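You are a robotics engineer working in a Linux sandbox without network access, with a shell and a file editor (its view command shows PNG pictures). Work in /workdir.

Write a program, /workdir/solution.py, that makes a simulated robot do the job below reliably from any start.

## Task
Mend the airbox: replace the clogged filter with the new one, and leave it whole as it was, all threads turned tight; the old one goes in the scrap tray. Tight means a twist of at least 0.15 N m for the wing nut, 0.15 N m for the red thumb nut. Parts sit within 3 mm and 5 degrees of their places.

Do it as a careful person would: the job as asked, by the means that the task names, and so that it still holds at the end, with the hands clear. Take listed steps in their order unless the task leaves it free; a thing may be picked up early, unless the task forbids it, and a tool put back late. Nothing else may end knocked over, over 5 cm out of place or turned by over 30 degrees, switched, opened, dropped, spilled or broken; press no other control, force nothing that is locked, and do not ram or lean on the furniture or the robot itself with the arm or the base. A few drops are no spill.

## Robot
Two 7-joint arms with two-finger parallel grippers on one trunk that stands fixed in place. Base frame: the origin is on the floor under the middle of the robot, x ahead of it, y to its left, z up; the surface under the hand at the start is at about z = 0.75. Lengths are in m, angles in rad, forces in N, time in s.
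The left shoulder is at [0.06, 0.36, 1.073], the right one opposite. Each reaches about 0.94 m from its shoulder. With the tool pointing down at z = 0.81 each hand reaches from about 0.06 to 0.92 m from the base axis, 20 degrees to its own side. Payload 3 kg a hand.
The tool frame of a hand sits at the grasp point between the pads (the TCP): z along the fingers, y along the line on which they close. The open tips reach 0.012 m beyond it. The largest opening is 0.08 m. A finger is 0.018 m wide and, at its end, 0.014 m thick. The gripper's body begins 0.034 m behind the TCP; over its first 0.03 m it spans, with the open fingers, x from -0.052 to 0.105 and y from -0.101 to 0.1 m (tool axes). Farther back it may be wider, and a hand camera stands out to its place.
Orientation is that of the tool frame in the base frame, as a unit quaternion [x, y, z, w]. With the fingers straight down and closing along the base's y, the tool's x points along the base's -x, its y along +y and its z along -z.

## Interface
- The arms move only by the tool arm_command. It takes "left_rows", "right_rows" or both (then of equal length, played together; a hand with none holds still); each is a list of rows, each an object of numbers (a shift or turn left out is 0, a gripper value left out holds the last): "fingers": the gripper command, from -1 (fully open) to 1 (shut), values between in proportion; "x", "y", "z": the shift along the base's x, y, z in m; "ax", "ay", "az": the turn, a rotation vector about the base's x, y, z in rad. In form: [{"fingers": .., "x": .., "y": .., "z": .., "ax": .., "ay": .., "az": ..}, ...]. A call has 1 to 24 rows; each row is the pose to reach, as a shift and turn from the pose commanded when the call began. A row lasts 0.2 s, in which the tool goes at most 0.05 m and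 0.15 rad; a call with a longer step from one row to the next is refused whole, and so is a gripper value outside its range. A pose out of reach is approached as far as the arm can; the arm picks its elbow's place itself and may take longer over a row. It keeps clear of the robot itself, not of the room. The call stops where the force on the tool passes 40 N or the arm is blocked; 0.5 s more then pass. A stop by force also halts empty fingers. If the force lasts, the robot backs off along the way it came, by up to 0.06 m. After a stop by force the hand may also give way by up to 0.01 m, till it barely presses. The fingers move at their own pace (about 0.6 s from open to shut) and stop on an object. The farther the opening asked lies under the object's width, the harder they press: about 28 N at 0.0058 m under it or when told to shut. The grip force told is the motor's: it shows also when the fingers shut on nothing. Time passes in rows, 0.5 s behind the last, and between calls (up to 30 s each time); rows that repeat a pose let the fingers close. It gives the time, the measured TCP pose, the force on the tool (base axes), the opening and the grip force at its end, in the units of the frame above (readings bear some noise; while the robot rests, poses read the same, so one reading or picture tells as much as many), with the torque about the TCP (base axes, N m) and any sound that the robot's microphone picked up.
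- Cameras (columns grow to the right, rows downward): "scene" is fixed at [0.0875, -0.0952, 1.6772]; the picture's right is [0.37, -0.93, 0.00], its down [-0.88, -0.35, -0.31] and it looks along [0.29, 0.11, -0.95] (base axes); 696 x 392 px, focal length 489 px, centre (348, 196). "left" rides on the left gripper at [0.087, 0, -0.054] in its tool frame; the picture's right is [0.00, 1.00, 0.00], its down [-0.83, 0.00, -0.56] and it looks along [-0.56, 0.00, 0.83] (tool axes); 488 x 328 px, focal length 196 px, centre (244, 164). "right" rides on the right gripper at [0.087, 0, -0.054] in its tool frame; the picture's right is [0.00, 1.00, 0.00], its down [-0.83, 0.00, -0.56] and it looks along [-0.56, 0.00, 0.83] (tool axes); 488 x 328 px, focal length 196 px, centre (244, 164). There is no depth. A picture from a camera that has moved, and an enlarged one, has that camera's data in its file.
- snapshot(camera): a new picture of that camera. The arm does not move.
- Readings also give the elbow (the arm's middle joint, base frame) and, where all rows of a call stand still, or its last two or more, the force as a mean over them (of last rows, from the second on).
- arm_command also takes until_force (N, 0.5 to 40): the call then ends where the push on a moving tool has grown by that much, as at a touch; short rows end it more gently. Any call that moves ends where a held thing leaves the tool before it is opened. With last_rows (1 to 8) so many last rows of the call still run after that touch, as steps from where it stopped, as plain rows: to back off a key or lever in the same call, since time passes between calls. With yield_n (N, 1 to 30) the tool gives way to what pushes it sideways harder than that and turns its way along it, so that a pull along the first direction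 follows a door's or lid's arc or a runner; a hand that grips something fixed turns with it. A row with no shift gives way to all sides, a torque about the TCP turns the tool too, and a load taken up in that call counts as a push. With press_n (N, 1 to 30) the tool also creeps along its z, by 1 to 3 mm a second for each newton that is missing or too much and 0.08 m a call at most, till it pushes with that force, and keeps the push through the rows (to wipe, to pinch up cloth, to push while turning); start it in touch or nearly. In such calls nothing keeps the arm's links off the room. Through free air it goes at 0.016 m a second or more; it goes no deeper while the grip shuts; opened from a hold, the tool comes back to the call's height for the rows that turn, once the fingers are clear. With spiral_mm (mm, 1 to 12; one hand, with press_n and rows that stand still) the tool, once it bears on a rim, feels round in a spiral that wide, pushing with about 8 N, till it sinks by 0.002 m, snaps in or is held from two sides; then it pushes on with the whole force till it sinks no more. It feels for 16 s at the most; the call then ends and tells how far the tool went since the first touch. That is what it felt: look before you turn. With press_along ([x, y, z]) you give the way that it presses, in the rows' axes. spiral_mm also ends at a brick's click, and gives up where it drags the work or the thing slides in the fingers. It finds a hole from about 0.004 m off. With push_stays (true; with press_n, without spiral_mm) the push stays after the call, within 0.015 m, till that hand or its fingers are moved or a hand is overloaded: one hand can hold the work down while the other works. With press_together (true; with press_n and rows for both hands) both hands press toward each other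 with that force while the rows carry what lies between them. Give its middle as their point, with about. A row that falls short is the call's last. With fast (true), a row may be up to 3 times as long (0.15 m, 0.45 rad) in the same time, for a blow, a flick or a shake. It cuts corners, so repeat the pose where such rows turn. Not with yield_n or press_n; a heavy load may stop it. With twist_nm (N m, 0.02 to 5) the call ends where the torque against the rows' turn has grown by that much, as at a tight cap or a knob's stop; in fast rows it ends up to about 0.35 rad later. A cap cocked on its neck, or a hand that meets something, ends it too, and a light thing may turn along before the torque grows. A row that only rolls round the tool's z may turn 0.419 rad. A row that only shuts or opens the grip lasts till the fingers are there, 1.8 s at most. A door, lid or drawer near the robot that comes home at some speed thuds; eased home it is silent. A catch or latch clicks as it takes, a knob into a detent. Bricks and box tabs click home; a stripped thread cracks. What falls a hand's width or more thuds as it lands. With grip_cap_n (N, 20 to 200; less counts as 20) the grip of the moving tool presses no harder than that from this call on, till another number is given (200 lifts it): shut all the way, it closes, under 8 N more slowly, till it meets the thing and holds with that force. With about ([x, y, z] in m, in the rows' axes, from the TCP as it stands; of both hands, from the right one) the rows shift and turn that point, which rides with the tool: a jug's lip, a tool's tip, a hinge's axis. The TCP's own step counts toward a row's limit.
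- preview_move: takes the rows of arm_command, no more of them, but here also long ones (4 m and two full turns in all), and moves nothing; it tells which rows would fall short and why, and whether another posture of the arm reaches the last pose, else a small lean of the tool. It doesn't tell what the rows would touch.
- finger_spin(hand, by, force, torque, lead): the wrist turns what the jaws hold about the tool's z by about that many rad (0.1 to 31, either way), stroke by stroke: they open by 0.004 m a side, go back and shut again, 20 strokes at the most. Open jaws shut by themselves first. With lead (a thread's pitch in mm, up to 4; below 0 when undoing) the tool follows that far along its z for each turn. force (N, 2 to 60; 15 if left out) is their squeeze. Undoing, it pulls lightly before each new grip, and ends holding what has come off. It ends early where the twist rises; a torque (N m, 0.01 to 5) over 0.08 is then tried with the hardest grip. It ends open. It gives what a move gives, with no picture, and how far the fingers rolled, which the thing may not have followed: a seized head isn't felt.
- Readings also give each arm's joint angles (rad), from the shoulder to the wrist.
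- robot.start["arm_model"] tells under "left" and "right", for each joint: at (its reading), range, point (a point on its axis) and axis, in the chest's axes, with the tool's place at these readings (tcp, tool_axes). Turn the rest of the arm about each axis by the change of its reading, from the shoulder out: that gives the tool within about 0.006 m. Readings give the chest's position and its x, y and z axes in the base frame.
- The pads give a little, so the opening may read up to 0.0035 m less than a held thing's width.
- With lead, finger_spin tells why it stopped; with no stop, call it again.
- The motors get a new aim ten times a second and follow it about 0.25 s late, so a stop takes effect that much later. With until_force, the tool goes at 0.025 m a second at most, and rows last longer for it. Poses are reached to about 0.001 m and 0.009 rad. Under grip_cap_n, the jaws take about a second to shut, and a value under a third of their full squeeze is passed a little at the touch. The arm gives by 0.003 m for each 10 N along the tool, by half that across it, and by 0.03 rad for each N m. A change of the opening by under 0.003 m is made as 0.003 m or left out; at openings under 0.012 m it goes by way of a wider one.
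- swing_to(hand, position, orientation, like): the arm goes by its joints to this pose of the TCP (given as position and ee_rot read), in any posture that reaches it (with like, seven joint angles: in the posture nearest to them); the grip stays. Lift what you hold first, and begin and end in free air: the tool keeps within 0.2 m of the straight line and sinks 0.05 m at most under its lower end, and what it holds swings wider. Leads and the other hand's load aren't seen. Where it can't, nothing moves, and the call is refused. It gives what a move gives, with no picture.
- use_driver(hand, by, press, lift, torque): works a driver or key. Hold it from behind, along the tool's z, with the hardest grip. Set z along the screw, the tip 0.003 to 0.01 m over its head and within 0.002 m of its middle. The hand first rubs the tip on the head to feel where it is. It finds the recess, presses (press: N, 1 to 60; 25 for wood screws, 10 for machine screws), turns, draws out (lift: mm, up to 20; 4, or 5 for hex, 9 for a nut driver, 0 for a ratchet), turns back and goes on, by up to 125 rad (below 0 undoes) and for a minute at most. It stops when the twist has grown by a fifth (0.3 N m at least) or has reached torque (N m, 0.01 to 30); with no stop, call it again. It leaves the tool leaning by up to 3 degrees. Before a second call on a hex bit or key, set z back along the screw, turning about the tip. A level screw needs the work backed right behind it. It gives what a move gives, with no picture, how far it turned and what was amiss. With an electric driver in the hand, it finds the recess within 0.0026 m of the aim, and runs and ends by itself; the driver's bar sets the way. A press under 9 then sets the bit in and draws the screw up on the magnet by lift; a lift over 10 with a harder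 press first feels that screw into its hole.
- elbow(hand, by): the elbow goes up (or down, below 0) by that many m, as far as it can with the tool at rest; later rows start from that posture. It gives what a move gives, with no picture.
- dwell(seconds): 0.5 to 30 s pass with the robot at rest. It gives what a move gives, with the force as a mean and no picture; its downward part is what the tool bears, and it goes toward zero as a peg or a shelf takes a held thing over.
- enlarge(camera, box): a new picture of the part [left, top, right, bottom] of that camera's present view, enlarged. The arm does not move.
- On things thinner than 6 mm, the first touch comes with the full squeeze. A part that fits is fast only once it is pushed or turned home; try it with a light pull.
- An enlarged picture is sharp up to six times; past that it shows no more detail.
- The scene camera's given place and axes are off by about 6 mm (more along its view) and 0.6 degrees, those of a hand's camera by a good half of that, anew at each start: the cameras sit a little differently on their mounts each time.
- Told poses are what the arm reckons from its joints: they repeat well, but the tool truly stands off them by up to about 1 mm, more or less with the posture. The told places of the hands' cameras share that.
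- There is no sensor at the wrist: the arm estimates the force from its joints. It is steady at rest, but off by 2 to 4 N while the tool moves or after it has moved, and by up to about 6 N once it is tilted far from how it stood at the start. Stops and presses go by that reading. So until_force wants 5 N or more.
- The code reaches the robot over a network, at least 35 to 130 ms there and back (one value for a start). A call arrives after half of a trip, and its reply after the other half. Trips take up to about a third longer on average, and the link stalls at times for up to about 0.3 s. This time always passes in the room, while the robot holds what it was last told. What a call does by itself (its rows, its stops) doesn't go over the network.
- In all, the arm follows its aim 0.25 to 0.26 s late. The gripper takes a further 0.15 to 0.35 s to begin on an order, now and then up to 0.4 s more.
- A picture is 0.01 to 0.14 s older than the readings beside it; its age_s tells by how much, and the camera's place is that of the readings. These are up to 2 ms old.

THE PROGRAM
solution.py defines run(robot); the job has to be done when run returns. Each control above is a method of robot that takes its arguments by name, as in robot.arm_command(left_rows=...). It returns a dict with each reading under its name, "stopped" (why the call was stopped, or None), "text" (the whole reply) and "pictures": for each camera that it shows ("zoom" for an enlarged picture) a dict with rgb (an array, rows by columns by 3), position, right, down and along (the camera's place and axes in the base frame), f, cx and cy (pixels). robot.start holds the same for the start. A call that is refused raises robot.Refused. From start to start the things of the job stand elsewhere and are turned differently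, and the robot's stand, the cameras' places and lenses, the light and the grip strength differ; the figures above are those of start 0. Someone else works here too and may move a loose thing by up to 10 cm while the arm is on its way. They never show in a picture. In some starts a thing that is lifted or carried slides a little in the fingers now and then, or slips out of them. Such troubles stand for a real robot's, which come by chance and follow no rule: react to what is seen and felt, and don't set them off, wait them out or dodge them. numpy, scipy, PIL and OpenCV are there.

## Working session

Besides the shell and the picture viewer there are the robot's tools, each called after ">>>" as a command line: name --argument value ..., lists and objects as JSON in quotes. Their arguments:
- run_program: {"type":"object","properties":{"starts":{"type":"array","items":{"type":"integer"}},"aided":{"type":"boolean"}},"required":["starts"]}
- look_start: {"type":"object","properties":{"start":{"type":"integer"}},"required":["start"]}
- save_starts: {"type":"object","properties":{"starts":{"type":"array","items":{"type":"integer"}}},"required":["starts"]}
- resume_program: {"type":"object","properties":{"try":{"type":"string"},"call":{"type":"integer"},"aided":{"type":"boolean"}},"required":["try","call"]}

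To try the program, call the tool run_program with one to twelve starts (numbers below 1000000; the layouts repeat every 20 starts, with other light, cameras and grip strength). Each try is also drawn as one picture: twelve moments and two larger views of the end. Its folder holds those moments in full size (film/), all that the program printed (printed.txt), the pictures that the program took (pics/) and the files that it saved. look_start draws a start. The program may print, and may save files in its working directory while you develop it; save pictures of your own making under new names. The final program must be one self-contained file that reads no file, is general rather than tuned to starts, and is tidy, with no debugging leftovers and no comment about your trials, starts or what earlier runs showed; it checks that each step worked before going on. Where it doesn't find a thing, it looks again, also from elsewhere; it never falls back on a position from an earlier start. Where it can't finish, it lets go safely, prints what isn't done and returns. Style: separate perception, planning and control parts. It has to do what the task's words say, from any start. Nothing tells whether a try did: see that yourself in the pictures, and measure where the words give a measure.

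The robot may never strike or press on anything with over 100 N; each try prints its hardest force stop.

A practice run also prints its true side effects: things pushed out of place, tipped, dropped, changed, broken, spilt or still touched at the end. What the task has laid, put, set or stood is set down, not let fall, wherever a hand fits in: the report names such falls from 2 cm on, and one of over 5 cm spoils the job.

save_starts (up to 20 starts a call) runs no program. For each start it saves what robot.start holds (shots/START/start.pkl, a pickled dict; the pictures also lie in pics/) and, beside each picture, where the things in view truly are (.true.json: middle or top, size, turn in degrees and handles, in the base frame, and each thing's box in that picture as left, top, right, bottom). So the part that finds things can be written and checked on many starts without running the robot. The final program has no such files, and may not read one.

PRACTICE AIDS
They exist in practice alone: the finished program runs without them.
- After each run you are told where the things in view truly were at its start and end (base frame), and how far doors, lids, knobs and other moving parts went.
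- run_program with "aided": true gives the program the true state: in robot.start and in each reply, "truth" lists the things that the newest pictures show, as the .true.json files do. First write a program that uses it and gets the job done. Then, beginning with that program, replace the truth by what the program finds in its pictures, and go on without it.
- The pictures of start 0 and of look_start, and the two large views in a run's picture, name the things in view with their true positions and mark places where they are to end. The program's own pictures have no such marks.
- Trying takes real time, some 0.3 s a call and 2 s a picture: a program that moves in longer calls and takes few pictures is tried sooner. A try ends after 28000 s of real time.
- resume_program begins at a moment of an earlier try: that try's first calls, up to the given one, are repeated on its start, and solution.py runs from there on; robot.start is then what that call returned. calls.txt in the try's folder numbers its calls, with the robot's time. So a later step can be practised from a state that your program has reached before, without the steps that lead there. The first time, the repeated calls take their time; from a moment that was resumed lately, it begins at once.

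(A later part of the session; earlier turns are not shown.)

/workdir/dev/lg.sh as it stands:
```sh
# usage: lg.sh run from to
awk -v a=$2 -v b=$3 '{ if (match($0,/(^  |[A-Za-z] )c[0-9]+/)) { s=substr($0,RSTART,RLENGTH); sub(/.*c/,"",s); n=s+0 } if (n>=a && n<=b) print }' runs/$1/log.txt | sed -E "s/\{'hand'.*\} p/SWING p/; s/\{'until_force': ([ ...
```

>>> run_program --starts '[120,121,122,123,124,125,126,127,128,129,130,131]' --aided true

```text
start 120: the program ran to its end; ended at 628 s after 374 calls; force stops 0; side effects: none; picture: runs/056_start120/film.png
truly, at the start (base frame, m): air filter housing middle [0.377, -0.069, 0.795], turned -103.0 degrees; new filter middle [0.349, -0.277, 0.779], turned -87.0 degrees; housing cover middle [0.364, -0.065, 0.836], turned -103.0 degrees; red thumb nut middle [0.382, 0.012, 0.833], turned -103.0 degrees; red thumb nut middle [0.345, -0.143, 0.833], turned -103.0 degrees; scrap tray top [0.348, 0.138, 0.754], turned -95.0 degrees; airbox leaflet middle [0.647, -0.074, 0.883], turned -96.0 degrees; scrap tray middle [0.348, 0.138, 0.765], turned -95.0 degrees
truly, at the end (base frame, m): air filter housing middle [0.376, -0.067, 0.795], turned -103.0 degrees; new filter middle [0.349, -0.277, 0.779], turned -87.0 degrees; filter end plate middle [0.363, -0.064, 0.819], turned -103.0 degrees; housing cover middle [0.399, -0.408, 0.766], turned 15.0 degrees; wing nut middle [0.503, -0.289, 0.758], turned -60.0 degrees; red thumb nut middle [0.548, 0.192, 0.759], turned 111.0 degrees; red thumb nut middle [0.47, 0.187, 0.761], turned -87.0 degrees; clogged filter middle [0.362, -0.064, 0.783], turned -103.0 degrees; scrap tray top [0.348, 0.138, 0.754], turned -95.0 degrees
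Looking for the right thumb nut.
Stopped: no safe way for the hand.
Not done: trial; take off the end plate; put the clogged filter in the tray; fit the new filter; trial; fit the end plate; trial; fit the wing nut; fit the cover; trial; trial; fit the right thumb nut; trial; fit the left thumb nut.
cpu 37

start 121: the program ran to its end; ended at 1821 s after 1222 calls; force stops 1, the hardest at 40 N; side effects: none; picture: runs/056_start121/film.png
truly, at the start (base frame, m): air filter housing middle [0.394, -0.065, 0.795], turned -104.0 degrees; new filter middle [0.385, -0.295, 0.779], turned -45.0 degrees; housing cover middle [0.38, -0.062, 0.836], turned -104.0 degrees; red thumb nut middle [0.4, 0.016, 0.833], turned -104.0 degrees; red thumb nut middle [0.361, -0.14, 0.833], turned -104.0 degrees; scrap tray top [0.413, 0.193, 0.754], turned -81.0 degrees; airbox leaflet middle [0.656, 0.054, 0.883], turned -86.0 degrees; scrap tray middle [0.413, 0.193, 0.765], turned -81.0 degrees
truly, at the end (base frame, m): air filter housing middle [0.394, -0.068, 0.795], turned -111.0 degrees; housing cover middle [0.381, -0.063, 0.836], turned -112.0 degrees; red thumb nut middle [0.41, 0.012, 0.833], turned 154.0 degrees; red thumb nut middle [0.352, -0.137, 0.833], turned 72.0 degrees; clogged filter middle [0.414, 0.193, 0.783], turned -90.0 degrees; scrap tray top [0.413, 0.193, 0.754], turned -81.0 degrees
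Looking for the right thumb nut.
Looking for the wing nut.
Looking for the wing nut.
The wing nut bears 0.29 N m.
Looking for the left thumb nut.
The right thumb nut bears 0.27 N m.
The left thumb nut bears 0.23 N m.
The airbox is mended.
cpu 217

start 122: the program ran to its end; ended at 1990 s after 1284 calls; force stops 0; side effects: none; picture: runs/056_start122/film.png
truly, at the start (base frame, m): air filter housing middle [0.469, -0.102, 0.795], turned -83.0 degrees; new filter middle [0.507, -0.424, 0.779], turned -100.0 degrees; housing cover middle [0.455, -0.103, 0.836], turned -83.0 degrees; red thumb nut middle [0.446, -0.024, 0.833], turned -83.0 degrees; red thumb nut middle [0.464, -0.183, 0.833], turned -83.0 degrees; scrap tray top [0.423, 0.146, 0.754], turned -64.0 degrees; scrap tray middle [0.423, 0.146, 0.765], turned -64.0 degrees; airbox leaflet middle [0.746, -0.084, 0.883], turned -83.0 degrees
truly, at the end (base frame, m): air filter housing middle [0.462, -0.102, 0.795], turned -84.0 degrees; new filter middle [0.448, -0.104, 0.783], turned -79.0 degrees; housing cover middle [0.449, -0.104, 0.836], turned -83.0 degrees; red thumb nut middle [0.439, -0.024, 0.833], turned -3.0 degrees; red thumb nut middle [0.457, -0.183, 0.833], turned -103.0 degrees; clogged filter middle [0.424, 0.146, 0.783], turned -90.0 degrees; scrap tray top [0.423, 0.146, 0.754], turned -64.0 degrees
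Looking for the right thumb nut.
The cover has slipped out of the fingers.
Looking for the cover.
Looking for the wing nut.
Looking for the wing nut.
Looking for the wing nut.
The wing nut bears 0.29 N m.
Looking for the left thumb nut.
The right thumb nut bears 0.31 N m.
The left thumb nut bears 0.30 N m.
The airbox is mended.
cpu 366

start 123: the program ran to its end; ended at 2192 s after 1479 calls; force stops 0; side effects: none; picture: runs/056_start123/film.png
truly, at the start (base frame, m): air filter housing middle [0.369, 0.045, 0.795], turned -92.0 degrees; new filter middle [0.424, -0.173, 0.779], turned 11.0 degrees; housing cover middle [0.355, 0.045, 0.836], turned -92.0 degrees; red thumb nut middle [0.358, 0.125, 0.833], turned -92.0 degrees; red thumb nut middle [0.352, -0.034, 0.833], turned -92.0 degrees; scrap tray top [0.381, 0.297, 0.754], turned -100.0 degrees; scrap tray middle [0.381, 0.297, 0.765], turned -100.0 degrees; airbox leaflet middle [0.6, 0.126, 0.883], turned -83.0 degrees
truly, at the end (base frame, m): air filter housing middle [0.368, 0.046, 0.795], turned -86.0 degrees; housing cover middle [0.354, 0.045, 0.836], turned -86.0 degrees; red thumb nut middle [0.348, 0.125, 0.833], turned 7.0 degrees; red thumb nut middle [0.36, -0.035, 0.833], turned 137.0 degrees; clogged filter middle [0.379, 0.296, 0.783], turned -90.0 degrees; scrap tray top [0.381, 0.297, 0.754], turned -100.0 degrees
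Looking for the right thumb nut.
Looking for the wing nut.
Looking for the wing nut.
Looking for the end plate.
Looking for the wing nut.
The wing nut bears 0.31 N m.
Looking for the left thumb nut.
The right thumb nut bears 0.27 N m.
The left thumb nut bears 0.32 N m.
The airbox is mended.
cpu 301

start 124: the program ran to its end; ended at 1754 s after 1189 calls; force stops 0; side effects: none; picture: runs/056_start124/film.png
truly, at the start (base frame, m): air filter housing middle [0.531, 0.0, 0.795], turned -102.0 degrees; new filter middle [0.561, -0.269, 0.779], turned 127.0 degrees; housing cover middle [0.517, 0.003, 0.836], turned -102.0 degrees; red thumb nut middle [0.534, 0.081, 0.833], turned -102.0 degrees; red thumb nut middle [0.5, -0.075, 0.833], turned -102.0 degrees; scrap tray top [0.535, 0.227, 0.754], turned -123.0 degrees; scrap tray middle [0.535, 0.227, 0.765], turned -123.0 degrees; airbox leaflet middle [0.816, -0.068, 0.883], turned -85.0 degrees
truly, at the end (base frame, m): air filter housing middle [0.531, -0.003, 0.795], turned -102.0 degrees; housing cover middle [0.518, -0.001, 0.836], turned -102.0 degrees; red thumb nut middle [0.534, 0.078, 0.833], turned 139.0 degrees; red thumb nut middle [0.501, -0.079, 0.833], turned -178.0 degrees; clogged filter middle [0.534, 0.227, 0.783], turned -90.0 degrees; scrap tray top [0.535, 0.227, 0.754], turned -123.0 degrees
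Looking for the right thumb nut.
Looking for the wing nut.
Looking for the end plate.
The wing nut bears 0.29 N m.
Looking for the left thumb nut.
The right thumb nut bears 0.27 N m.
The left thumb nut bears 0.28 N m.
The airbox is mended.
cpu 210

start 125: the program ran to its end; ended at 1779 s after 1122 calls; force stops 7, the hardest at 54 N; side effects: scrap tray tipped; scrap tray on the floor; picture: runs/056_start125/film.png
truly, at the start (base frame, m): air filter housing middle [0.486, -0.03, 0.795], turned -93.0 degrees; new filter middle [0.572, -0.237, 0.779], turned -133.0 degrees; housing cover middle [0.472, -0.03, 0.836], turned -93.0 degrees; red thumb nut middle [0.476, 0.05, 0.833], turned -93.0 degrees; red thumb nut middle [0.468, -0.11, 0.833], turned -93.0 degrees; scrap tray top [0.502, 0.164, 0.754], turned -84.0 degrees; scrap tray middle [0.502, 0.164, 0.765], turned -84.0 degrees; airbox leaflet middle [0.701, 0.099, 0.883], turned -93.0 degrees
truly, at the end (base frame, m): air filter housing middle [0.474, 0.127, 0.795], turned -82.0 degrees; new filter middle [0.46, 0.126, 0.783], turned -131.0 degrees; housing cover middle [0.46, 0.126, 0.836], turned -83.0 degrees; red thumb nut middle [0.675, -0.226, 0.761], turned -80.0 degrees; red thumb nut middle [0.502, 0.303, 0.759], turned 8.0 degrees; clogged filter middle [0.562, -0.223, 0.779], turned -166.0 degrees; scrap tray top [0.282, 0.007, 0.051], turned -179.0 degrees
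Looking for the right thumb nut.
The wing nut has slipped out of the fingers.
Looking for the wing nut.
Looking for the wing nut.
Looking for the wing nut.
The wing nut bears 0.29 N m.
Looking for the left thumb nut.
Looking for the right thumb nut.
Looking for the right thumb nut.
Looking for the cover.
Stopped: the cover was not found.
Not done: fit the right thumb nut; trial; fit the left thumb nut.
cpu 215

start 126: the program ran to its end; ended at 2060 s after 1410 calls; force stops 0; side effects: none; picture: runs/056_start126/film.png
truly, at the start (base frame, m): air filter housing middle [0.358, -0.081, 0.795], turned -100.0 degrees; new filter middle [0.355, -0.277, 0.779], turned -106.0 degrees; housing cover middle [0.344, -0.079, 0.836], turned -100.0 degrees; red thumb nut middle [0.359, 0.0, 0.833], turned -100.0 degrees; red thumb nut middle [0.33, -0.157, 0.833], turned -100.0 degrees; airbox leaflet middle [0.607, -0.136, 0.883], turned -93.0 degrees; scrap tray middle [0.391, 0.166, 0.765], turned -86.0 degrees
truly, at the end (base frame, m): air filter housing middle [0.355, -0.085, 0.795], turned -101.0 degrees; housing cover middle [0.342, -0.083, 0.836], turned -101.0 degrees; red thumb nut middle [0.356, -0.004, 0.833], turned 2.0 degrees; red thumb nut middle [0.327, -0.161, 0.833], turned -89.0 degrees; clogged filter middle [0.395, 0.164, 0.783], turned -89.0 degrees; scrap tray top [0.396, 0.166, 0.754], turned -86.0 degrees
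The right thumb nut has slipped out of the fingers.
Looking for the right thumb nut.
Looking for the right thumb nut.
Looking for the right thumb nut.
Looking for the right thumb nut.
Looking for the wing nut.
The wing nut bears 0.32 N m.
Looking for the left thumb nut.
The right thumb nut bears 0.25 N m.
The left thumb nut bears 0.26 N m.
The airbox is mended.
cpu 178

start 127: the program ran to its end; ended at 850 s after 528 calls; force stops 0; side effects: none; picture: runs/056_start127/film.png
truly, at the start (base frame, m): air filter housing middle [0.445, -0.007, 0.795], turned -70.0 degrees; new filter middle [0.383, -0.252, 0.779], turned 170.0 degrees; housing cover middle [0.431, -0.012, 0.836], turned -70.0 degrees; red thumb nut middle [0.405, 0.064, 0.833], turned -70.0 degrees; red thumb nut middle [0.458, -0.087, 0.833], turned -70.0 degrees; scrap tray top [0.474, 0.258, 0.754], turned -92.0 degrees; airbox leaflet middle [0.689, 0.116, 0.883], turned -92.0 degrees; scrap tray middle [0.474, 0.258, 0.765], turned -92.0 degrees
truly, at the end (base frame, m): air filter housing middle [0.445, -0.004, 0.795], turned -68.0 degrees; new filter middle [0.432, -0.009, 0.783], turned -169.0 degrees; filter end plate middle [0.432, -0.009, 0.819], turned 0.0 degrees; housing cover middle [0.479, -0.336, 0.766], turned 45.0 degrees; red thumb nut middle [0.525, -0.173, 0.759], turned -101.0 degrees; red thumb nut middle [0.57, -0.226, 0.761], turned 95.0 degrees; clogged filter middle [0.473, 0.257, 0.783], turned -90.0 degrees; scrap tray top [0.474, 0.258, 0.754], turned -92.0 degrees
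Looking for the right thumb nut.
Looking for the wing nut.
The end plate has slipped out of the fingers.
Looking for the end plate.
Stopped: the wing nut lies where the hand cannot get at it.
Not done: fit the wing nut; fit the cover; trial; trial; fit the right thumb nut; trial; fit the left thumb nut.
cpu 94

start 128: the program ran to its end; ended at 1957 s after 1315 calls; force stops 0; side effects: none; picture: runs/056_start128/film.png
truly, at the start (base frame, m): air filter housing middle [0.501, -0.119, 0.795], turned -100.0 degrees; new filter middle [0.567, -0.348, 0.779], turned -44.0 degrees; housing cover middle [0.487, -0.117, 0.836], turned -100.0 degrees; red thumb nut middle [0.501, -0.038, 0.833], turned -100.0 degrees; red thumb nut middle [0.474, -0.195, 0.833], turned -100.0 degrees; scrap tray top [0.48, 0.136, 0.754], turned -76.0 degrees; airbox leaflet middle [0.78, -0.191, 0.883], turned -87.0 degrees; scrap tray middle [0.48, 0.136, 0.765], turned -76.0 degrees
truly, at the end (base frame, m): air filter housing middle [0.503, -0.117, 0.795], turned -101.0 degrees; new filter middle [0.489, -0.114, 0.783], turned -54.0 degrees; housing cover middle [0.489, -0.114, 0.836], turned -101.0 degrees; red thumb nut middle [0.504, -0.035, 0.833], turned -51.0 degrees; red thumb nut middle [0.474, -0.192, 0.833], turned 123.0 degrees; clogged filter middle [0.481, 0.136, 0.783], turned -90.0 degrees; scrap tray top [0.48, 0.136, 0.754], turned -76.0 degrees
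Looking for the right thumb nut.
Looking for the wing nut.
The wing nut bears 0.30 N m.
Looking for the left thumb nut.
The right thumb nut bears 0.23 N m.
The left thumb nut bears 0.21 N m.
The airbox is mended.
cpu 224

start 129: the program ran to its end; ended at 1991 s after 1255 calls; force stops 0; side effects: none; picture: runs/056_start129/film.png
truly, at the start (base frame, m): air filter housing middle [0.394, -0.027, 0.795], turned -104.0 degrees; new filter middle [0.366, -0.311, 0.779], turned 11.0 degrees; housing cover middle [0.38, -0.024, 0.836], turned -104.0 degrees; red thumb nut middle [0.399, 0.054, 0.833], turned -104.0 degrees; red thumb nut middle [0.361, -0.101, 0.833], turned -104.0 degrees; scrap tray top [0.364, 0.261, 0.754], turned -86.0 degrees; airbox leaflet middle [0.667, -0.066, 0.883], turned -102.0 degrees; scrap tray middle [0.364, 0.261, 0.765], turned -86.0 degrees
truly, at the end (base frame, m): air filter housing middle [0.393, -0.028, 0.795], turned -106.0 degrees; housing cover middle [0.379, -0.024, 0.836], turned -106.0 degrees; red thumb nut middle [0.4, 0.053, 0.833], turned -3.0 degrees; red thumb nut middle [0.357, -0.101, 0.833], turned 87.0 degrees; clogged filter middle [0.364, 0.26, 0.783], turned -90.0 degrees; scrap tray top [0.364, 0.261, 0.754], turned -86.0 degrees
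Looking for the right thumb nut.
Looking for the wing nut.
The end plate has slipped out of the fingers.
Looking for the end plate.
The end plate has slipped out of the fingers.
Looking for the end plate.
The wing nut bears 0.30 N m.
Looking for the left thumb nut.
The right thumb nut bears 0.32 N m.
The left thumb nut bears 0.26 N m.
The airbox is mended.
cpu 259

start 130: the program ran to its end; ended at 1641 s after 945 calls; force stops 0; side effects: none; picture: runs/056_start130/film.png
truly, at the start (base frame, m): air filter housing middle [0.374, -0.01, 0.795], turned -98.0 degrees; new filter middle [0.393, -0.202, 0.779], turned 155.0 degrees; housing cover middle [0.36, -0.009, 0.836], turned -98.0 degrees; red thumb nut middle [0.371, 0.071, 0.833], turned -98.0 degrees; red thumb nut middle [0.35, -0.088, 0.833], turned -98.0 degrees; scrap tray top [0.43, 0.308, 0.754], turned -99.0 degrees; scrap tray middle [0.43, 0.308, 0.765], turned -99.0 degrees; airbox leaflet middle [0.616, -0.027, 0.883], turned -91.0 degrees
truly, at the end (base frame, m): air filter housing middle [0.374, -0.009, 0.795], turned -96.0 degrees; new filter middle [0.36, -0.008, 0.783], turned -169.0 degrees; filter end plate middle [0.36, -0.008, 0.819], turned 53.0 degrees; housing cover middle [0.399, -0.337, 0.766], turned 1.0 degrees; wing nut middle [0.398, -0.213, 0.758], turned -87.0 degrees; red thumb nut middle [0.503, 0.223, 0.759], turned 115.0 degrees; clogged filter middle [0.43, 0.307, 0.783], turned -90.0 degrees; scrap tray top [0.43, 0.308, 0.754], turned -99.0 degrees
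Looking for the right thumb nut.
The cover has slipped out of the fingers.
Looking for the cover.
Looking for the wing nut.
Looking for the wing nut.
The wing nut has slipped out of the fingers.
Looking for the wing nut.
Stopped: the wing nut could not be put in its place.
Not done: fit the wing nut; fit the cover; trial; trial; fit the right thumb nut; trial; fit the left thumb nut.
cpu 566

start 131: the program ran to its end; ended at 1934 s after 1308 calls; force stops 0; side effects: none; picture: runs/056_start131/film.png
truly, at the start (base frame, m): air filter housing middle [0.482, 0.052, 0.795], turned -90.0 degrees; new filter middle [0.55, -0.203, 0.779], turned -144.0 degrees; housing cover middle [0.468, 0.051, 0.836], turned -90.0 degrees; red thumb nut middle [0.467, 0.131, 0.833], turned -90.0 degrees; red thumb nut middle [0.468, -0.029, 0.833], turned -90.0 degrees; scrap tray top [0.447, 0.28, 0.754], turned -106.0 degrees; airbox leaflet middle [0.775, 0.01, 0.883], turned -102.0 degrees; scrap tray middle [0.447, 0.28, 0.765], turned -106.0 degrees
truly, at the end (base frame, m): air filter housing middle [0.479, 0.047, 0.795], turned -91.0 degrees; new filter middle [0.464, 0.048, 0.783], turned -145.0 degrees; housing cover middle [0.465, 0.048, 0.836], turned -90.0 degrees; red thumb nut middle [0.465, 0.128, 0.833], turned 175.0 degrees; red thumb nut middle [0.464, -0.032, 0.833], turned -125.0 degrees; clogged filter middle [0.447, 0.278, 0.783], turned -90.0 degrees; scrap tray top [0.447, 0.28, 0.754], turned -106.0 degrees
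Looking for the right thumb nut.
Looking for the wing nut.
Looking for the wing nut.
Looking for the wing nut.
The wing nut bears 0.30 N m.
The left thumb nut has slipped out of the fingers.
Looking for the left thumb nut.
The left thumb nut has slipped out of the fingers.
Looking for the left thumb nut.
Looking for the left thumb nut.
The right thumb nut bears 0.25 N m.
The left thumb nut bears 0.26 N m.
The airbox is mended.
cpu 244
```

```bash
cd /workdir && python3 dev/trials.py 056 | cut -c1-700
```

```text
056_start120
   0 right t: g0.0 THROWN c109 (0.47,0.187,0.761 t83) H e83:82:0.77 g0.0 g0.0 d-0.00/0.00/-1 g0.0 d0.00/0.01/-0 g0.0 g0.0 d0.00/0.00/-0 
   1 wing nu: g0.0 FAILED Blocked() hrow_down TROUBLE c351 Traceback (most recent call last): d0.00/0.01/-1 
056_start121
   0 right t: g0.0 THROWN c119 (0.577,-0.267,0.759 t180) H e180:179:0.72 g0.0 g0.0 d-0.00/0.01/-0 g0.0 d0.00/0.00/-0 g0.0 g0.0 d-0.00/0.00/-0 
   1 wing nu: g0.0 THROWN c314 (0.551,-0.274,0.755 t121) H e121:119:0.78 g0.0 d-0.00/0.00/-0 g0.0 d0.00/0.00/-0 g0.0 
   plate: g0.0 d-0.00/0.00/-1 no leaning grip g0.0 
   fit wing: g-0.4 d0.13/1.58/0 e90:90:0.79 g-0.4 !FORCE c513 H e121:120:0.79 g-0.2 d0.33/1.59/-0 e90:91:0.76 g-0.4 d0.88/0.30/-2 e0:2:0.79 g0.0 g0.0 g0.0 
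   2 left th: g0.0 THROWN c827 (0.579,-0.269,0.759 t180) H e83:85:0.65 
   fit right: g-0.58 d0.66/1.90/-2 e62:62:0.74 g-0.2 d0.88/0.02/-0 e0:0:0.78 g0.0 g0.0 
   fit left: g-0.4 d0.88/0.17/-0 e0:1:0.73 g0.0 g0.0 
056_start122
   0 right t: g0.0 THROWN c115 (0.511,0.087,0.761 t83) H e83:83:0.73 g0.0 g0.0 d0.00/0.00/0 g0.0 SLIP c212 (0.455,-0.102,0.836 t0) H e0:0:0.57 g0.0 d-0.00/0.00/-1 g0.0 g0.0 d0.00/0.01/-0 
   1 wing nu: g0.0 THROWN c343 (0.42,-0.375,0.756 t90) H e90:89:0.80 g0.0 d-0.00/0.00/0 g0.0 d0.00/0.00/-0 g0.0 
   plate: g0.0 d0.00/0.01/-1 no leaning grip g0.0 
   fit wing: g-0.2 H e90:88:0.80 g0.2 H e90:89:0.80 g0.0 d0.88/0.69/2 e121:119:0.77 g-0.2 d0.33/1.58/-1 e90:90:0.76 g-0.4 d0.88/0.28/0 e0:1:0.67 g0.0 g0.0 g0.0 
   2 left th: g0.0 THROWN c881 (0.423,-0.339,0.761 t62) H e62:60:0.70 
   fit right: g-0.2 d0.16/1.58/3 e62:62:0.72 g0.2 d-0.43/0.45/-0 e0:2:0.71 g0.0 g0.0 
   fit left: g-0.2 d0.85/0.00/0 e0:1:0.74 g0.0 g0.0 
056_start123
   0 right t: g0.0 THROWN c124 (0.521,-0.198,0.761 t83) H e83:83:0.76 g0.0 g0.0 d-0.00/0.00/0 g0.0 d0.00/0.00/-0 g0.0 g0.0 d-0.00/0.00/-0 
   1 wing nu: g0.0 THROWN c338 (0.361,0.311,0.759 t121) H e121:119:0.81 g-0.2 d0.33/1.58/1 H FAILED Lost('the wing nut was not found') )) g0.0 d-0.00/0.00/-1 g0.0 d0.00/0.00/0 g0.0 
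   plate: H e0:1:0.82 g-0.4 d-0.40/0.00/-0 e0:1:0.86 no leaning grip g0.0 
   fit wing: H e121:121:0.81 g0.0 d-0.29/2.03/3 e121:120:0.79 g-0.58 d0.88/0.65/22 d-0.05/1.59/0 e90:92:0.80 g-0.4 d0.66/0.51/-1 e0:1:0.83 g0.0 g0.0 g0.0 
   2 left th: g0.0 THROWN c1131 (0.432,-0.191,0.761 t83) H e83:85:0.76 
   fit right: g0.6 d-0.44/0.42/-0 e0:2:0.74 g0.0 g0.0 
   fit left: g-0.58 d0.86/0.01/0 e0:1:0.76 g0.0 g0.0 
056_start124
   0 right t: g0.0 THROWN c113 (0.596,-0.125,0.761 t62) H e62:62:0.77 g0.0 g0.0 d0.00/0.00/0 g0.0 d-0.00/0.00/-0 g0.0 g0.0 d-0.00/0.00/1 
   1 wing nu: g0.0 THROWN c324 (0.657,-0.124,0.758 t180) H e180:180:0.76 g0.0 d0.00/0.00/-0 g0.0 d0.00/0.00/-0 g0.0 
   plate: H e0:1:0.78 g0.0 d-0.00/0.01/-1 no leaning grip g0.0 
   fit wing: g0.4 d-0.59/2.24/0 e? g-0.58 d0.66/1.95/-4 e0:1:0.81 g0.0 g0.0 g0.0 
   2 left th: g0.0 THROWN c765 (0.438,-0.239,0.761 t62) H e62:62:0.75 
   fit right: g-0.4 d-0.00/1.22/-2 e62:63:0.70 g0.75 d-0.33/0.00/-0 e0:1:0.80 g0.0 g0.0 
   fit left: g0.6 d-0.48/0.00/-0 e0:0:0.80 g0.0 g0.0 
056_start125
   0 right t: g0.0 THROWN c116 (0.514,0.211,0.763 t180) H FAILED Lost('the right thumb nut was not found') arry(part, throw) g0.0 g0.0 d-0.00/0.01/0 g0.0 d0.00/0.00/-0 g0.0 g0.0 d0.00/0.01/-0 
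   1 wing nu: g0.0 SLIP c296 (0.59,-0.33,0.756 t90) H e90:88:0.82 g-0.2 !FORCE c324 H e90:88:0.83 g0.0 THROWN c368 (0.768,-0.29,0.756 t90) H e90:89:0.79 g0.0 d0.00/0.00/0 g0.0 d-0.00/0.00/11 d-0.00/0.00/11 d-0.00/0.00/-0 g0.0 
   plate: g0.0 d0.00/0.00/-1 no leaning grip g0.0 
   fit wing: g-0.4 d0.88/0.30/-4 e0:1:0.73 g0.0 g0.0 g0.0 
   2 left th: g0.0 THROWN c791 (0.675,-0.226,0.761 t83) H e83:81:0.72 
   fit right: MAKE ROOM c816 clogged filter g0.0 d0.00/0.00/-0 H e180:179:0.79 g-0.58 d0.66/2.08/32 !FORCE c921 !FORCE c926 !FORCE c931 !FORCE c987 !FORCE c991 !FORCE c995 d0.88/1.86/3 e83:62:0.06 H e83:62:-0.55 e180:179:0.77 H TROUBLE c1118 Traceback (most recent call last): 
056_start126
   0 right t: g0.0 SLIP c123 (0.506,0.172,0.761 t83) H e83:83:0.76 g0.75 H e83:83:0.77 g0.6 H e83:83:0.78 g-0.2 THROWN c277 (0.543,0.144,0.759 t180) H e180:178:0.78 g0.0 g0.0 d0.00/0.00/-0 g0.0 d-0.00/0.00/0 g0.0 g0.0 d-0.00/0.00/0 
   1 wing nu: g0.0 THROWN c506 (0.589,0.113,0.758 t0) H e0:1:0.84 g0.0 d0.00/0.00/-1 g0.0 d0.00/0.00/0 g0.0 
   plate: g0.0 d0.00/0.00/-1 no leaning grip g0.0 
   fit wing: g0.75 d0.44/0.31/0 e0:1:0.77 g0.0 g0.0 g0.0 
   2 left th: g0.0 THROWN c893 (0.591,0.17,0.761 t83) H e83:83:0.76 
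   fit right: g-0.2 d0.88/2.06/0 e180:175:0.78 g0.88 d-0.29/1.98/-2 e83:85:0.78 g-0.2 d0.88/0.38/-0 e0:2:0.79 g0.0 g0.0 g0.0 
   fit left: g0.75 d-0.59/0.12/0 e0:1:0.81 g0.0 g0.0 
056_start127
   0 right t: g0.0 THROWN c112 (0.57,-0.226,0.761 t62) H e62:62:0.74 g0.0 g0.0 d0.00/0.00/-0 g0.0 d0.00/0.00/0 g0.0 g0.0 d-0.00/0.00/1 
   1 wing nu: g0.0 THROWN c309 (0.443,0.296,0.759 t121) H e121:122:0.75 MAKE ROOM helper c341 FAILED Failure('the wing nut lies where the hand cannot get at it') li g0.0 d0.00/0.01/-0 g0.0 d0.00/0.00/-0 g0.0 
   plate: g0.0 SLIP c453 (0.345,0.324,0.757 t0) H e0:1:0.83 g0.0 d0.00/0.00/0 no leaning grip g0.0 
   fit wing: MAKE ROOM helper c523 TROUBLE c528 Traceback (most recent call last): 
056_start128
   0 right t: g0.0 THROWN c116 (0.602,0.182,0.761 t62) H e62:62:0.78 g0.0 g0.0 d0.00/0.01/-1 g0.0 d0.00/0.01/-1 g0.0 g0.0 d-0.00/0.00/0 
   1 wing nu: g0.0 THROWN c333 (0.741,0.132,0.755 t121) H e121:118:0.79 g0.0 d0.00/0.00/-0 g0.0 d0.00/0.01/-0 g0.0 
   plate: g0.0 d-0.00/0.00/-1 no leaning grip g0.0 
   fit wing: g0.4 d0.66/1.85/-0 e121:121:0.67 g-0.4 d0.12/1.59/-0 e90:91:0.82 g-0.4 d0.66/0.51/4 e0:1:0.77 g0.0 g0.0 g0.0 
   2 left th: g0.0 THROWN c828 (0.656,0.014,0.759 t180) H e180:179:0.74 
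   fit right: g0.6 d0.09/1.59/-0 e62:62:0.77 g0.6 d-0.49/0.00/0 e0:0:0.79 g0.0 g0.0 
   fit left: g0.88 d-0.29/1.97/-1 e83:79:0.72 g-0.58 d0.86/0.00/-0 e0:0:0.74 g0.0 g0.0 
056_start129
   0 right t: g0.0 THROWN c115 (0.527,0.176,0.759 t180) H e180:175:0.81 g0.0 g0.0 d0.00/0.01/0 g0.0 d-0.00/0.00/-0 g0.0 g0.0 d-0.00/0.01/0 
   1 wing nu: g0.0 THROWN c325 (0.332,0.12,0.756 t90) H e90:89:0.83 g0.0 SLIP c369 (0.489,0.248,0.757 t0) H e0:1:0.83 g0.0 d0.00/0.00/0 g0.0 
   plate: g0.0 d0.00/0.00/-0 no leaning grip g0.0 SLIP c488 (0.383,-0.218,0.757 t0) H e0:1:0.83 g0.0 
   fit wing: g0.4 d0.43/1.58/-1 e90:91:0.80 g0.0 d0.00/1.57/-2 e90:92:0.83 g-0.4 d0.66/0.36/-2 e0:0:0.79 g0.0 g0.0 g0.0 
   2 left th: g0.0 THROWN c855 (0.402,-0.224,0.761 t83) H e83:86:0.77 
   fit right: g-0.58 d0.67/1.97/-1 e83:83:0.73 g-0.58 d0.87/0.00/0 e0:3:0.70 g0.0 g0.0 
   fit left: g-0.58 d0.87/0.01/0 e0:0:0.75 g0.0 g0.0 
056_start130
   0 right t: g0.0 THROWN c121 (0.42,0.102,0.759 t180) H e180:176:0.67 g0.0 g0.0 d-0.00/0.01/-0 g0.0 SLIP c221 (0.474,-0.112,0.807 t38) H e38:38:0.61 g0.4 d0.00/0.26/0 e0:0:0.60 g0.0 g0.0 d-0.00/0.01/-0 
   1 wing nu: g0.0 THROWN c392 (0.359,0.136,0.758 t0) H e0:3:0.64 g0.0 d-0.00/0.00/-0 g0.0 d0.00/0.00/-0 g0.0 
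   plate: g0.0 d0.00/0.00/-0 no leaning grip g0.0 
   fit wing: g0.4 d0.26/0.01/2 e0:0:0.74 g0.0 d-0.00/0.01/1 e0:2:0.73 H e0:2:0.80 g0.4 SLIP c683 (0.418,-0.156,0.758 t0) H e0:0:0.73 g-0.2 d-0.32/0.01/1 e0:3:0.71 g0.0 d-0.00/0.00/1 e0:2:0.73 g0.0 d-0.00/0.00/0 e0:2:0.73 g0.0 d0.00/0.00/1 e0:0:0.73 g0.0 d-0.00/0.01/1 e0:2:0.74 g0.0 d0.00/0.00/1 e0:0:0.75 g0.0 d-0.18/0.00/0 e0:0:0.75 TROUBLE c943 Traceback (most recent call last): 
056_start131
   0 right t: g0.0 THROWN c116 (0.453,0.277,0.765 t62) H e62:61:0.77 g-0.2 d0.44/0.44/0 e0:5:0.72 g0.0 g0.0 d-0.00/0.00/-0 g0.0 d0.00/0.00/0 g0.0 g0.0 d-0.00/0.00/-0 
   1 wing nu: g0.0 THROWN c366 (0.421,0.298,0.759 t121) H e121:122:0.80 g0.0 d0.44/1.67/-1 e121:120:0.51 H e121:173:0.47 e121:121:0.69 g0.0 d0.00/0.00/-1 g0.0 d-0.00/0.00/0 g0.0 
   plate: g0.0 d0.00/0.00/-0 no leaning grip g0.0 
   fit wing: g-0.58 d0.88/0.65/1 e0:2:0.78 H e0:2:0.73 g0.2 g0.0 g0.0 
   2 left th: g0.0 SLIP c851 (0.532,-0.128,0.759 t180) H e180:178:0.78 g-0.58 SLIP c910 (0.631,-0.185,0.759 t180) H e180:178:0.74 g-0.58 THROWN c965 (0.53,-0.127,0.759 t180) H e180:177:0.78 
   fit right: g0.0 g0.0 
   fit left: g-0.58 d0.66/1.97/1 e83:83:0.71 g-0.2 d0.88/0.35/-0 e0:0:0.77 g0.0 g0.0 
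```

```bash
cd /workdir && grep -v "^  c" runs/056_start125/log.txt | sed -n '/THROWN c116/,/FAILED/p' | cut -c1-220 | head -30; echo ...; grep -v "^  c" runs/056_start125/log.txt | sed -n '/MAKE ROOM c816/,/c935/p' | cut -c1-220 | head -20; sh dev/lg.sh 056_start125 868 892 150
```

```text
THROWN c116 right thumb nut T([0.514, 0.211, 0.763], 172.0, 180) H([0.486, -0.031], -92.0)
HUNT c116 right thumb nut
FAILED Lost('the right thumb nut was not found') arry(part, throw)
...
MAKE ROOM c816 clogged filter
sight c826 clogged filter at[0.5001, 0.1618, 0.754] yaw0.3 err[-0.89 -1.21  0.  ] tyaw0.0 tilt0 0.7360
grip c827 clogged filter [0.5, 0.162, 0.813, 0.791, 0.0]
hold c837 clogged filter at[0.5658, -0.2249, 0.7946] yaw-30.0 err[-0.38  0.13 -0.39] tyaw-75.0 tilt0 0.7105 p[-3.03 -0.62 59.3 ] r[ 0.   -0.15  0.  ]
down c840 clogged filter -0.0005 [0.56, -0.222, 0.809, -0.524, 0.0] 0.0026
sight c844 clogged filter at[0.562, -0.223, 0.75] yaw-30.0 err[0.02 0.02 0.  ] tyaw-76.0 tilt0 0.8545
sight c853 right thumb nut at[0.4835, 0.1594, 0.75] yaw30.2 err[-32.52 -55.61  -4.  ] tyaw263.0 tilt180 0.0267
HUNT c853 right thumb nut
clues c866 right thumb nut [[0.517, 0.216, 0.759]] T([0.516, 0.215, 0.763], 173.0, 180) H([0.49, -0.03], -81.0)
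examined c875 right thumb nut at[0.5156, 0.2152, 0.7714] yaw-1.3 err[-0.49  0.04 -0.64] tyaw263.0 tilt180 3.1194 [0.5151, 0.2145, 0.7608] 0.7927
grip c883 right thumb nut [0.516, 0.215, 0.77, 0.239, -0.58]
STALE c901 scrap tray [0.5  0.17] -> [0.478, -0.427, 0.823] -32.0 56
   MOVED 901 scrap tray [0.503, 0.165, 0.765] -84.0 [0.478, -0.427, 0.823] -32.0
hold c902 right thumb nut at[0.4429, -0.3883, 0.8152] yaw60.0 err[-1.98 -0.06  0.7 ] tyaw-60.0 tilt122 0.6052 p[ 2.6  -0.17 -2.99] r[   0.   -157.16   -0.  ]
down c906 right thumb nut 0.0325 [0.443, -0.388, 0.797, 1.044, 0.66] 2.0834
straightened c962 [ 0.65 -0.36  0.02  2.68  0.01  0.82  0.66]
STALE c1020 cover [ 0.48 -0.03] -> [0.46, 0.126, 0.836] -83.0 0
STALE c1020 new filter [ 0.48 -0.03] -> [0.46, 0.126, 0.783] -131.0 0
STALE c1020 housing [ 0.48 -0.03] -> [0.474, 0.127, 0.795] -82.0 0
   MOVED 1020 air filter housing [0.49, -0.03, 0.795] -81.0 [0.474, 0.127, 0.795] -82.0
  c868 t1388 n12  p[0.5315,0.2162,0.9696] y-0.00 F[-0.7,-0.5,0.5] w0.0362 g0.0 q0.8,-0.4  
  c869 t1389 n0 SWING p[0.5318,0.2161,0.9696] y0.00 F[-0.4,-1.1,-0.6] w0.0362 g0.1 q0.7,-0.1  
  c870 t1391 n4  p[0.5317,0.2162,0.8512] y0.00 F[-0.1,-0.7,1.6] w0.0362 g0.0 q0.9,-0.1  
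  c873 t1393 n8  p[0.5244,0.2284,0.851] y1.05 F[0.6,-0.9,-0.1] w0.0362 g0.1 q0.9,0.1  
examined c875 right thumb nut at[0.5156,0.2152,0.7714] yaw-1.3 err[-0.49  0.04 -0.64] tyaw263.0 tilt180 3.1194 [0.5151,0.2145,0.7608] 0.7927
  c876 t1401 n3  p[0.5165,0.2239,0.8506] y0.85 F[0.9,-1.1,-1.0] w0.0362 g0.1 q0.8,0.1  
  c877 t1402 n3  p[0.5084,0.2186,0.8509] y0.64 F[-0.3,-1.4,-1.7] w0.0362 g0.0 q0.7,-0.0  
  c878 t1404 n3  p[0.5004,0.2137,0.8506] y0.44 F[0.2,-0.7,-2.1] w0.0362 g0.1 q0.7,-0.3  
  c879 t1405 n0 SWING p[0.4996,0.2145,0.8508] y0.44 F[0.5,-1.7,-2.1] w0.0362 g0.1 q0.7,-0.3  
  c880 t1406 n3  p[0.4922,0.2093,0.8512] y0.24 F[0.2,-1.8,-0.7] w0.0362 g0.1 q0.8,-0.6  
  c881 t1407 n0 SWING p[0.4916,0.2095,0.8506] y0.24 F[-0.1,-1.8,-0.8] w0.0362 g0.0 q0.7,-0.2  
  c882 t1408 n2  p[0.4921,0.2092,0.8073] y0.24 F[-0.5,-1.4,-0.6] w0.0362 g0.0 q0.8,-0.2  
  c883 t1409 n0 SWING p[0.4918,0.2094,0.8075] y0.24 F[-0.7,-1.8,-0.5] w0.0362 g0.1 q0.8,-0.2  
grip c883 right thumb nut [0.516,0.215,0.77,0.239,-0.58]
  c884 t1410 n1  p[0.4918,0.2094,0.8075] y0.24 F[-0.8,-1.7,-0.7] w0.0362 g0.0 q0.8,-0.2  
  c885 t1412 n5 uf8 p[0.5037,0.2126,0.7875] y0.24 F[-0.5,-1.6,-0.9] w0.0362 g0.1 q0.9,-0.2  
  c886 t1414 n6 uf8 p[0.5158,0.2144,0.7702] y0.24 F[-0.5,-1.9,-1.7] w0.0362 g0.1 q0.9,-0.2  
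  c887 t1420 n1  p[0.5155,0.2146,0.7708] y0.24 F[1.3,-0.5,1.8] w0.0255 g44.0 q0.9,-0.2  
  c888 t1421 n3  p[0.5023,0.2121,0.7907] y0.24 F[1.7,0.0,-3.2] w0.0253 g43.7 q0.8,-0.2  
  c889 t1426 n2  p[0.5022,0.2115,0.8371] y0.24 F[0.1,-1.5,-2.5] w0.0253 g43.8 q0.7,-0.2  
  c890 t1426 n0 SWING p[0.5023,0.2115,0.8367] y0.24 F[0.2,-1.1,-2.0] w0.0253 g44.2 q0.7,-0.2  
  c891 t1428 n2  p[0.502,0.2112,0.8829] y0.24 F[0.3,-1.3,-3.0] w0.0253 g43.6 q0.6,-0.2  
  c892 t1429 n3  p[0.4953,0.1365,0.8832] y0.34 F[0.6,-1.5,-2.7] w0.0253 g44.4 q0.5,-0.0  
```

```bash
cd /workdir && grep -v "^  c" runs/056_start130/log.txt | sed -n '/TRIAL fit wing/,$p' | cut -c1-230 | head -48; echo; grep -v "^  c" runs/056_start123/log.txt | sed -n '/THROWN c338/,/FAILED/p' | cut -c1-200 | head -24
```

```text
TRIAL fit wing
STEP c546 6
sight c561 wing nut at[0.3585, 0.1368, 0.75] yaw-33.6 err[-0.49  0.81  0.  ] tyaw144.0 tilt0 0.6015
grip c561 wing nut [0.359, 0.137, 0.766, 1.571, 0.4]
hold c579 wing nut at[0.3673, -0.2117, 0.7966] yaw-160.9 err[-0.1   0.38  1.48] tyaw12.0 tilt1 0.4872 p[-4.58 -0.18 14.07] r[-12.85 -11.4  100.12]
down c583 wing nut 0.0021 [0.367, -0.211, 0.767, -1.05, 0.263] 0.0062
examined c595 wing nut at[0.3683, -0.2134, 0.7498] yaw11.8 err[ 0.31 -0.3  -0.22] tyaw12.0 tilt0 0.0065 [0.3682, -0.2129, 0.7565] 0.7426
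sight c600 housing at[0.3594, -0.0073, 0.75] yaw-6.4 err[-0.65  0.11  0.  ] tyaw-6.0 tilt0 0.7272
sight c606 wing nut at[0.3684, -0.213, 0.75] yaw-170.6 err[ 0.35 -0.    0.  ] tyaw12.0 tilt0 0.5736
grip c607 wing nut [0.368, -0.213, 0.766, 1.734, 0.0]
hold c615 wing nut at[0.3985, -0.2148, 0.7958] yaw179.9 err[ 0.46 -0.75  0.83] tyaw3.0 tilt0 0.5873 p[ 0.81 -0.01 14.47] r[ -0.3    0.3  -89.86]
down c618 wing nut 0.0009 [0.398, -0.213, 0.765, 1.574, -0.0] 0.0093
examined c627 wing nut at[0.3979, -0.2129, 0.75] yaw2.8 err[ 0.13  0.14 -0.03] tyaw3.0 tilt0 0.0303 [0.3984, -0.2128, 0.7561] 0.7317
sight c632 housing at[0.3596, -0.0074, 0.75] yaw-6.4 err[-0.48  0.01  0.  ] tyaw-6.0 tilt0 0.7319
STALE c636 wing nut [ 0.4  -0.21] -> [0.417, -0.146, 0.758] -88.0 0
sight c636 wing nut at[0.4044, -0.2219, 0.75] yaw107.1 err[-12.62 -75.9    0.  ] tyaw2.0 tilt0 0.0289
HUNT c636 wing nut
clues c645 wing nut [[0.416, -0.146, 0.758], [0.396, -0.052, 0.829], [0.395, -0.077, 0.829], [0.401, -0.063, 0.829], [0.393, -0.093, 0.829], [1.013, -0.96, 0.758], [0.385, -0.045, 0.829], [0.387, -0.085, 0.829]] T([0.417, -0.146, 
examined c654 wing nut at[0.417, -0.1462, 0.75] yaw-178.0 err[ 0.17 -0.19 -0.03] tyaw2.0 tilt0 0.0263 [0.4175, -0.1458, 0.756] 0.7970
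sight c662 wing nut at[0.4172, -0.1466, 0.75] yaw-175.1 err[ 0.22 -0.55  0.  ] tyaw2.0 tilt0 0.6352
grip c675 wing nut [0.417, -0.147, 0.766, -1.486, 0.4]
SLIPPED c683 wing nut [ 0.42 -0.16  0.81] T([0.418, -0.156, 0.758], -112.0, 0) H([0.374, -0.009], -96.0)
HUNT c685 wing nut
clues c699 wing nut [[0.404, -0.042, 0.83], [0.862, -0.817, 0.758], [0.418, -0.156, 0.758], [0.403, -0.078, 0.83], [0.385, -0.043, 0.83], [0.897, -0.837, 0.758]] T([0.418, -0.156, 0.758], -112.0, 0) H([0.374, -0.009], -96.0)
examined c709 wing nut at[0.4182, -0.1562, 0.75] yaw-20.3 err[ 0.25 -0.25 -0.01] tyaw-22.0 tilt0 0.0071 [0.4184, -0.1561, 0.7566] 0.7314
sight c713 wing nut at[0.4183, -0.1564, 0.75] yaw159.7 err[ 0.28 -0.38  0.  ] tyaw-22.0 tilt0 0.6464
grip c713 wing nut [0.418, -0.156, 0.765, 1.571, -0.2]
hold c723 wing nut at[0.4133, -0.1982, 0.7945] yaw-159.0 err[-0.1   0.58  0.44] tyaw8.0 tilt0 0.4970 p[ 4.07 -0.02 16.01] r[-12.96  15.06 -80.61]
down c727 wing nut 0.0007 [0.414, -0.199, 0.767, 2.096, -0.315] 0.0051
examined c742 wing nut at[0.4126, -0.1972, 0.7504] yaw-174.7 err[-0.   -0.14  0.42] tyaw8.0 tilt0 0.0502 [0.4127, -0.1967, 0.7573] 0.7135
sight c747 housing at[0.3594, -0.0075, 0.75] yaw-6.5 err[-0.69 -0.11  0.  ] tyaw-6.0 tilt0 0.7236
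sight c752 wing nut at[0.4128, -0.1972, 0.75] yaw-174.0 err[-0.17 -0.16  0.  ] tyaw8.0 tilt0 0.6170
grip c753 wing nut [0.413, -0.197, 0.766, 1.675, 0.0]
hold c761 wing nut at[0.3971, -0.2134, 0.7955] yaw179.9 err[ 0.17 -0.42  0.51] tyaw3.0 tilt0 0.5749 p[ 0.81 -0.08 14.49] r[ -0.32   0.32 -89.93]
down c764 wing nut 0.0011 [0.398, -0.212, 0.765, 1.568, -0.0] 0.0032
examined c773 wing nut at[0.397, -0.2114, 0.7502] yaw-177.2 err[-0.74  0.64  0.24] tyaw3.0 tilt0 0.0305 [0.3975, -0.2111, 0.7566] 0.7339
sight c778 housing at[0.3597, -0.0074, 0.75] yaw-6.4 err[-0.42  0.02  0.  ] tyaw-6.0 tilt0 0.7350
sight c783 wing nut at[0.3975, -0.2115, 0.75] yaw-179.7 err[-0.54  0.5   0.  ] tyaw3.0 tilt0 0.5872
grip c784 wing nut [0.397, -0.212, 0.766, 1.576, 0.0]
hold c792 wing nut at[0.3978, -0.2129, 0.7947] yaw179.8 err[-0.18  0.11  0.66] tyaw3.0 tilt0 0.6005 p[ 0.17  0.29 15.84] r[  0.06  -0.06 -89.7 ]
down c795 wing nut 0.0005 [0.398, -0.213, 0.766, 1.572, -0.0] 0.0032
examined c804 wing nut at[0.3966, -0.2122, 0.7507] yaw3.0 err[-0.15  0.75  0.7 ] tyaw3.0 tilt0 0.0302 [0.3969, -0.212, 0.7577] 0.7349
sight c809 housing at[0.3595, -0.0074, 0.75] yaw-6.4 err[-0.61  0.07  0.  ] tyaw-6.0 tilt0 0.7328
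sight c815 wing nut at[0.3973, -0.2128, 0.75] yaw-179.7 err[0.35 0.2  0.  ] tyaw3.0 tilt0 0.5755
grip c816 wing nut [0.397, -0.213, 0.766, 1.576, 0.0]
hold c824 wing nut at[0.398, -0.2137, 0.7951] yaw179.8 err[-0.02 -0.73  1.15] tyaw3.0 tilt0 0.5832 p[ 0.67  0.13 14.06] r[  0.19  -0.19 -89.7 ]
down c827 wing nut 0.0011 [0.398, -0.212, 0.765, 1.572, 0.0] 0.0014
examined c836 wing nut at[0.398, -0.2111, 0.7501] yaw-177.0 err[ 0.01 -0.07  0.07] tyaw3.0 tilt0 0.0080 [0.3984, -0.2108, 0.756] 0.7333

THROWN c338 wing nut T([0.361, 0.311, 0.759], 70.0, 121) H([0.37, 0.047], -82.0)
HUNT c338 wing nut
clues c360 wing nut [[0.362, 0.311, 0.758]] T([0.361, 0.311, 0.759], 70.0, 121) H([0.37, 0.047], -82.0)
examined c368 wing nut at[0.3672, 0.309, 0.7628] yaw160.1 err[-0.46  0.31  0.01] tyaw160.0 tilt121 2.0707 [0.361, 0.3106, 0.7582] 0.8081
grip c376 wing nut [0.362, 0.311, 0.769, -0.348, -0.2]
hold c400 wing nut at[0.2618, 0.2831, 0.8017] yaw119.6 err[-0.27  0.17 -0.47] tyaw-60.0 tilt91 0.7724 p[-5.76  0.03  6.12] r[  -0.08 -109.69   -0.06]
down c404 wing nut 0.0006 [0.264, 0.279, 0.765, 2.086, 0.33] 1.5842
HUNT c424 wing nut
FAILED Lost('the wing nut was not found') ))
```

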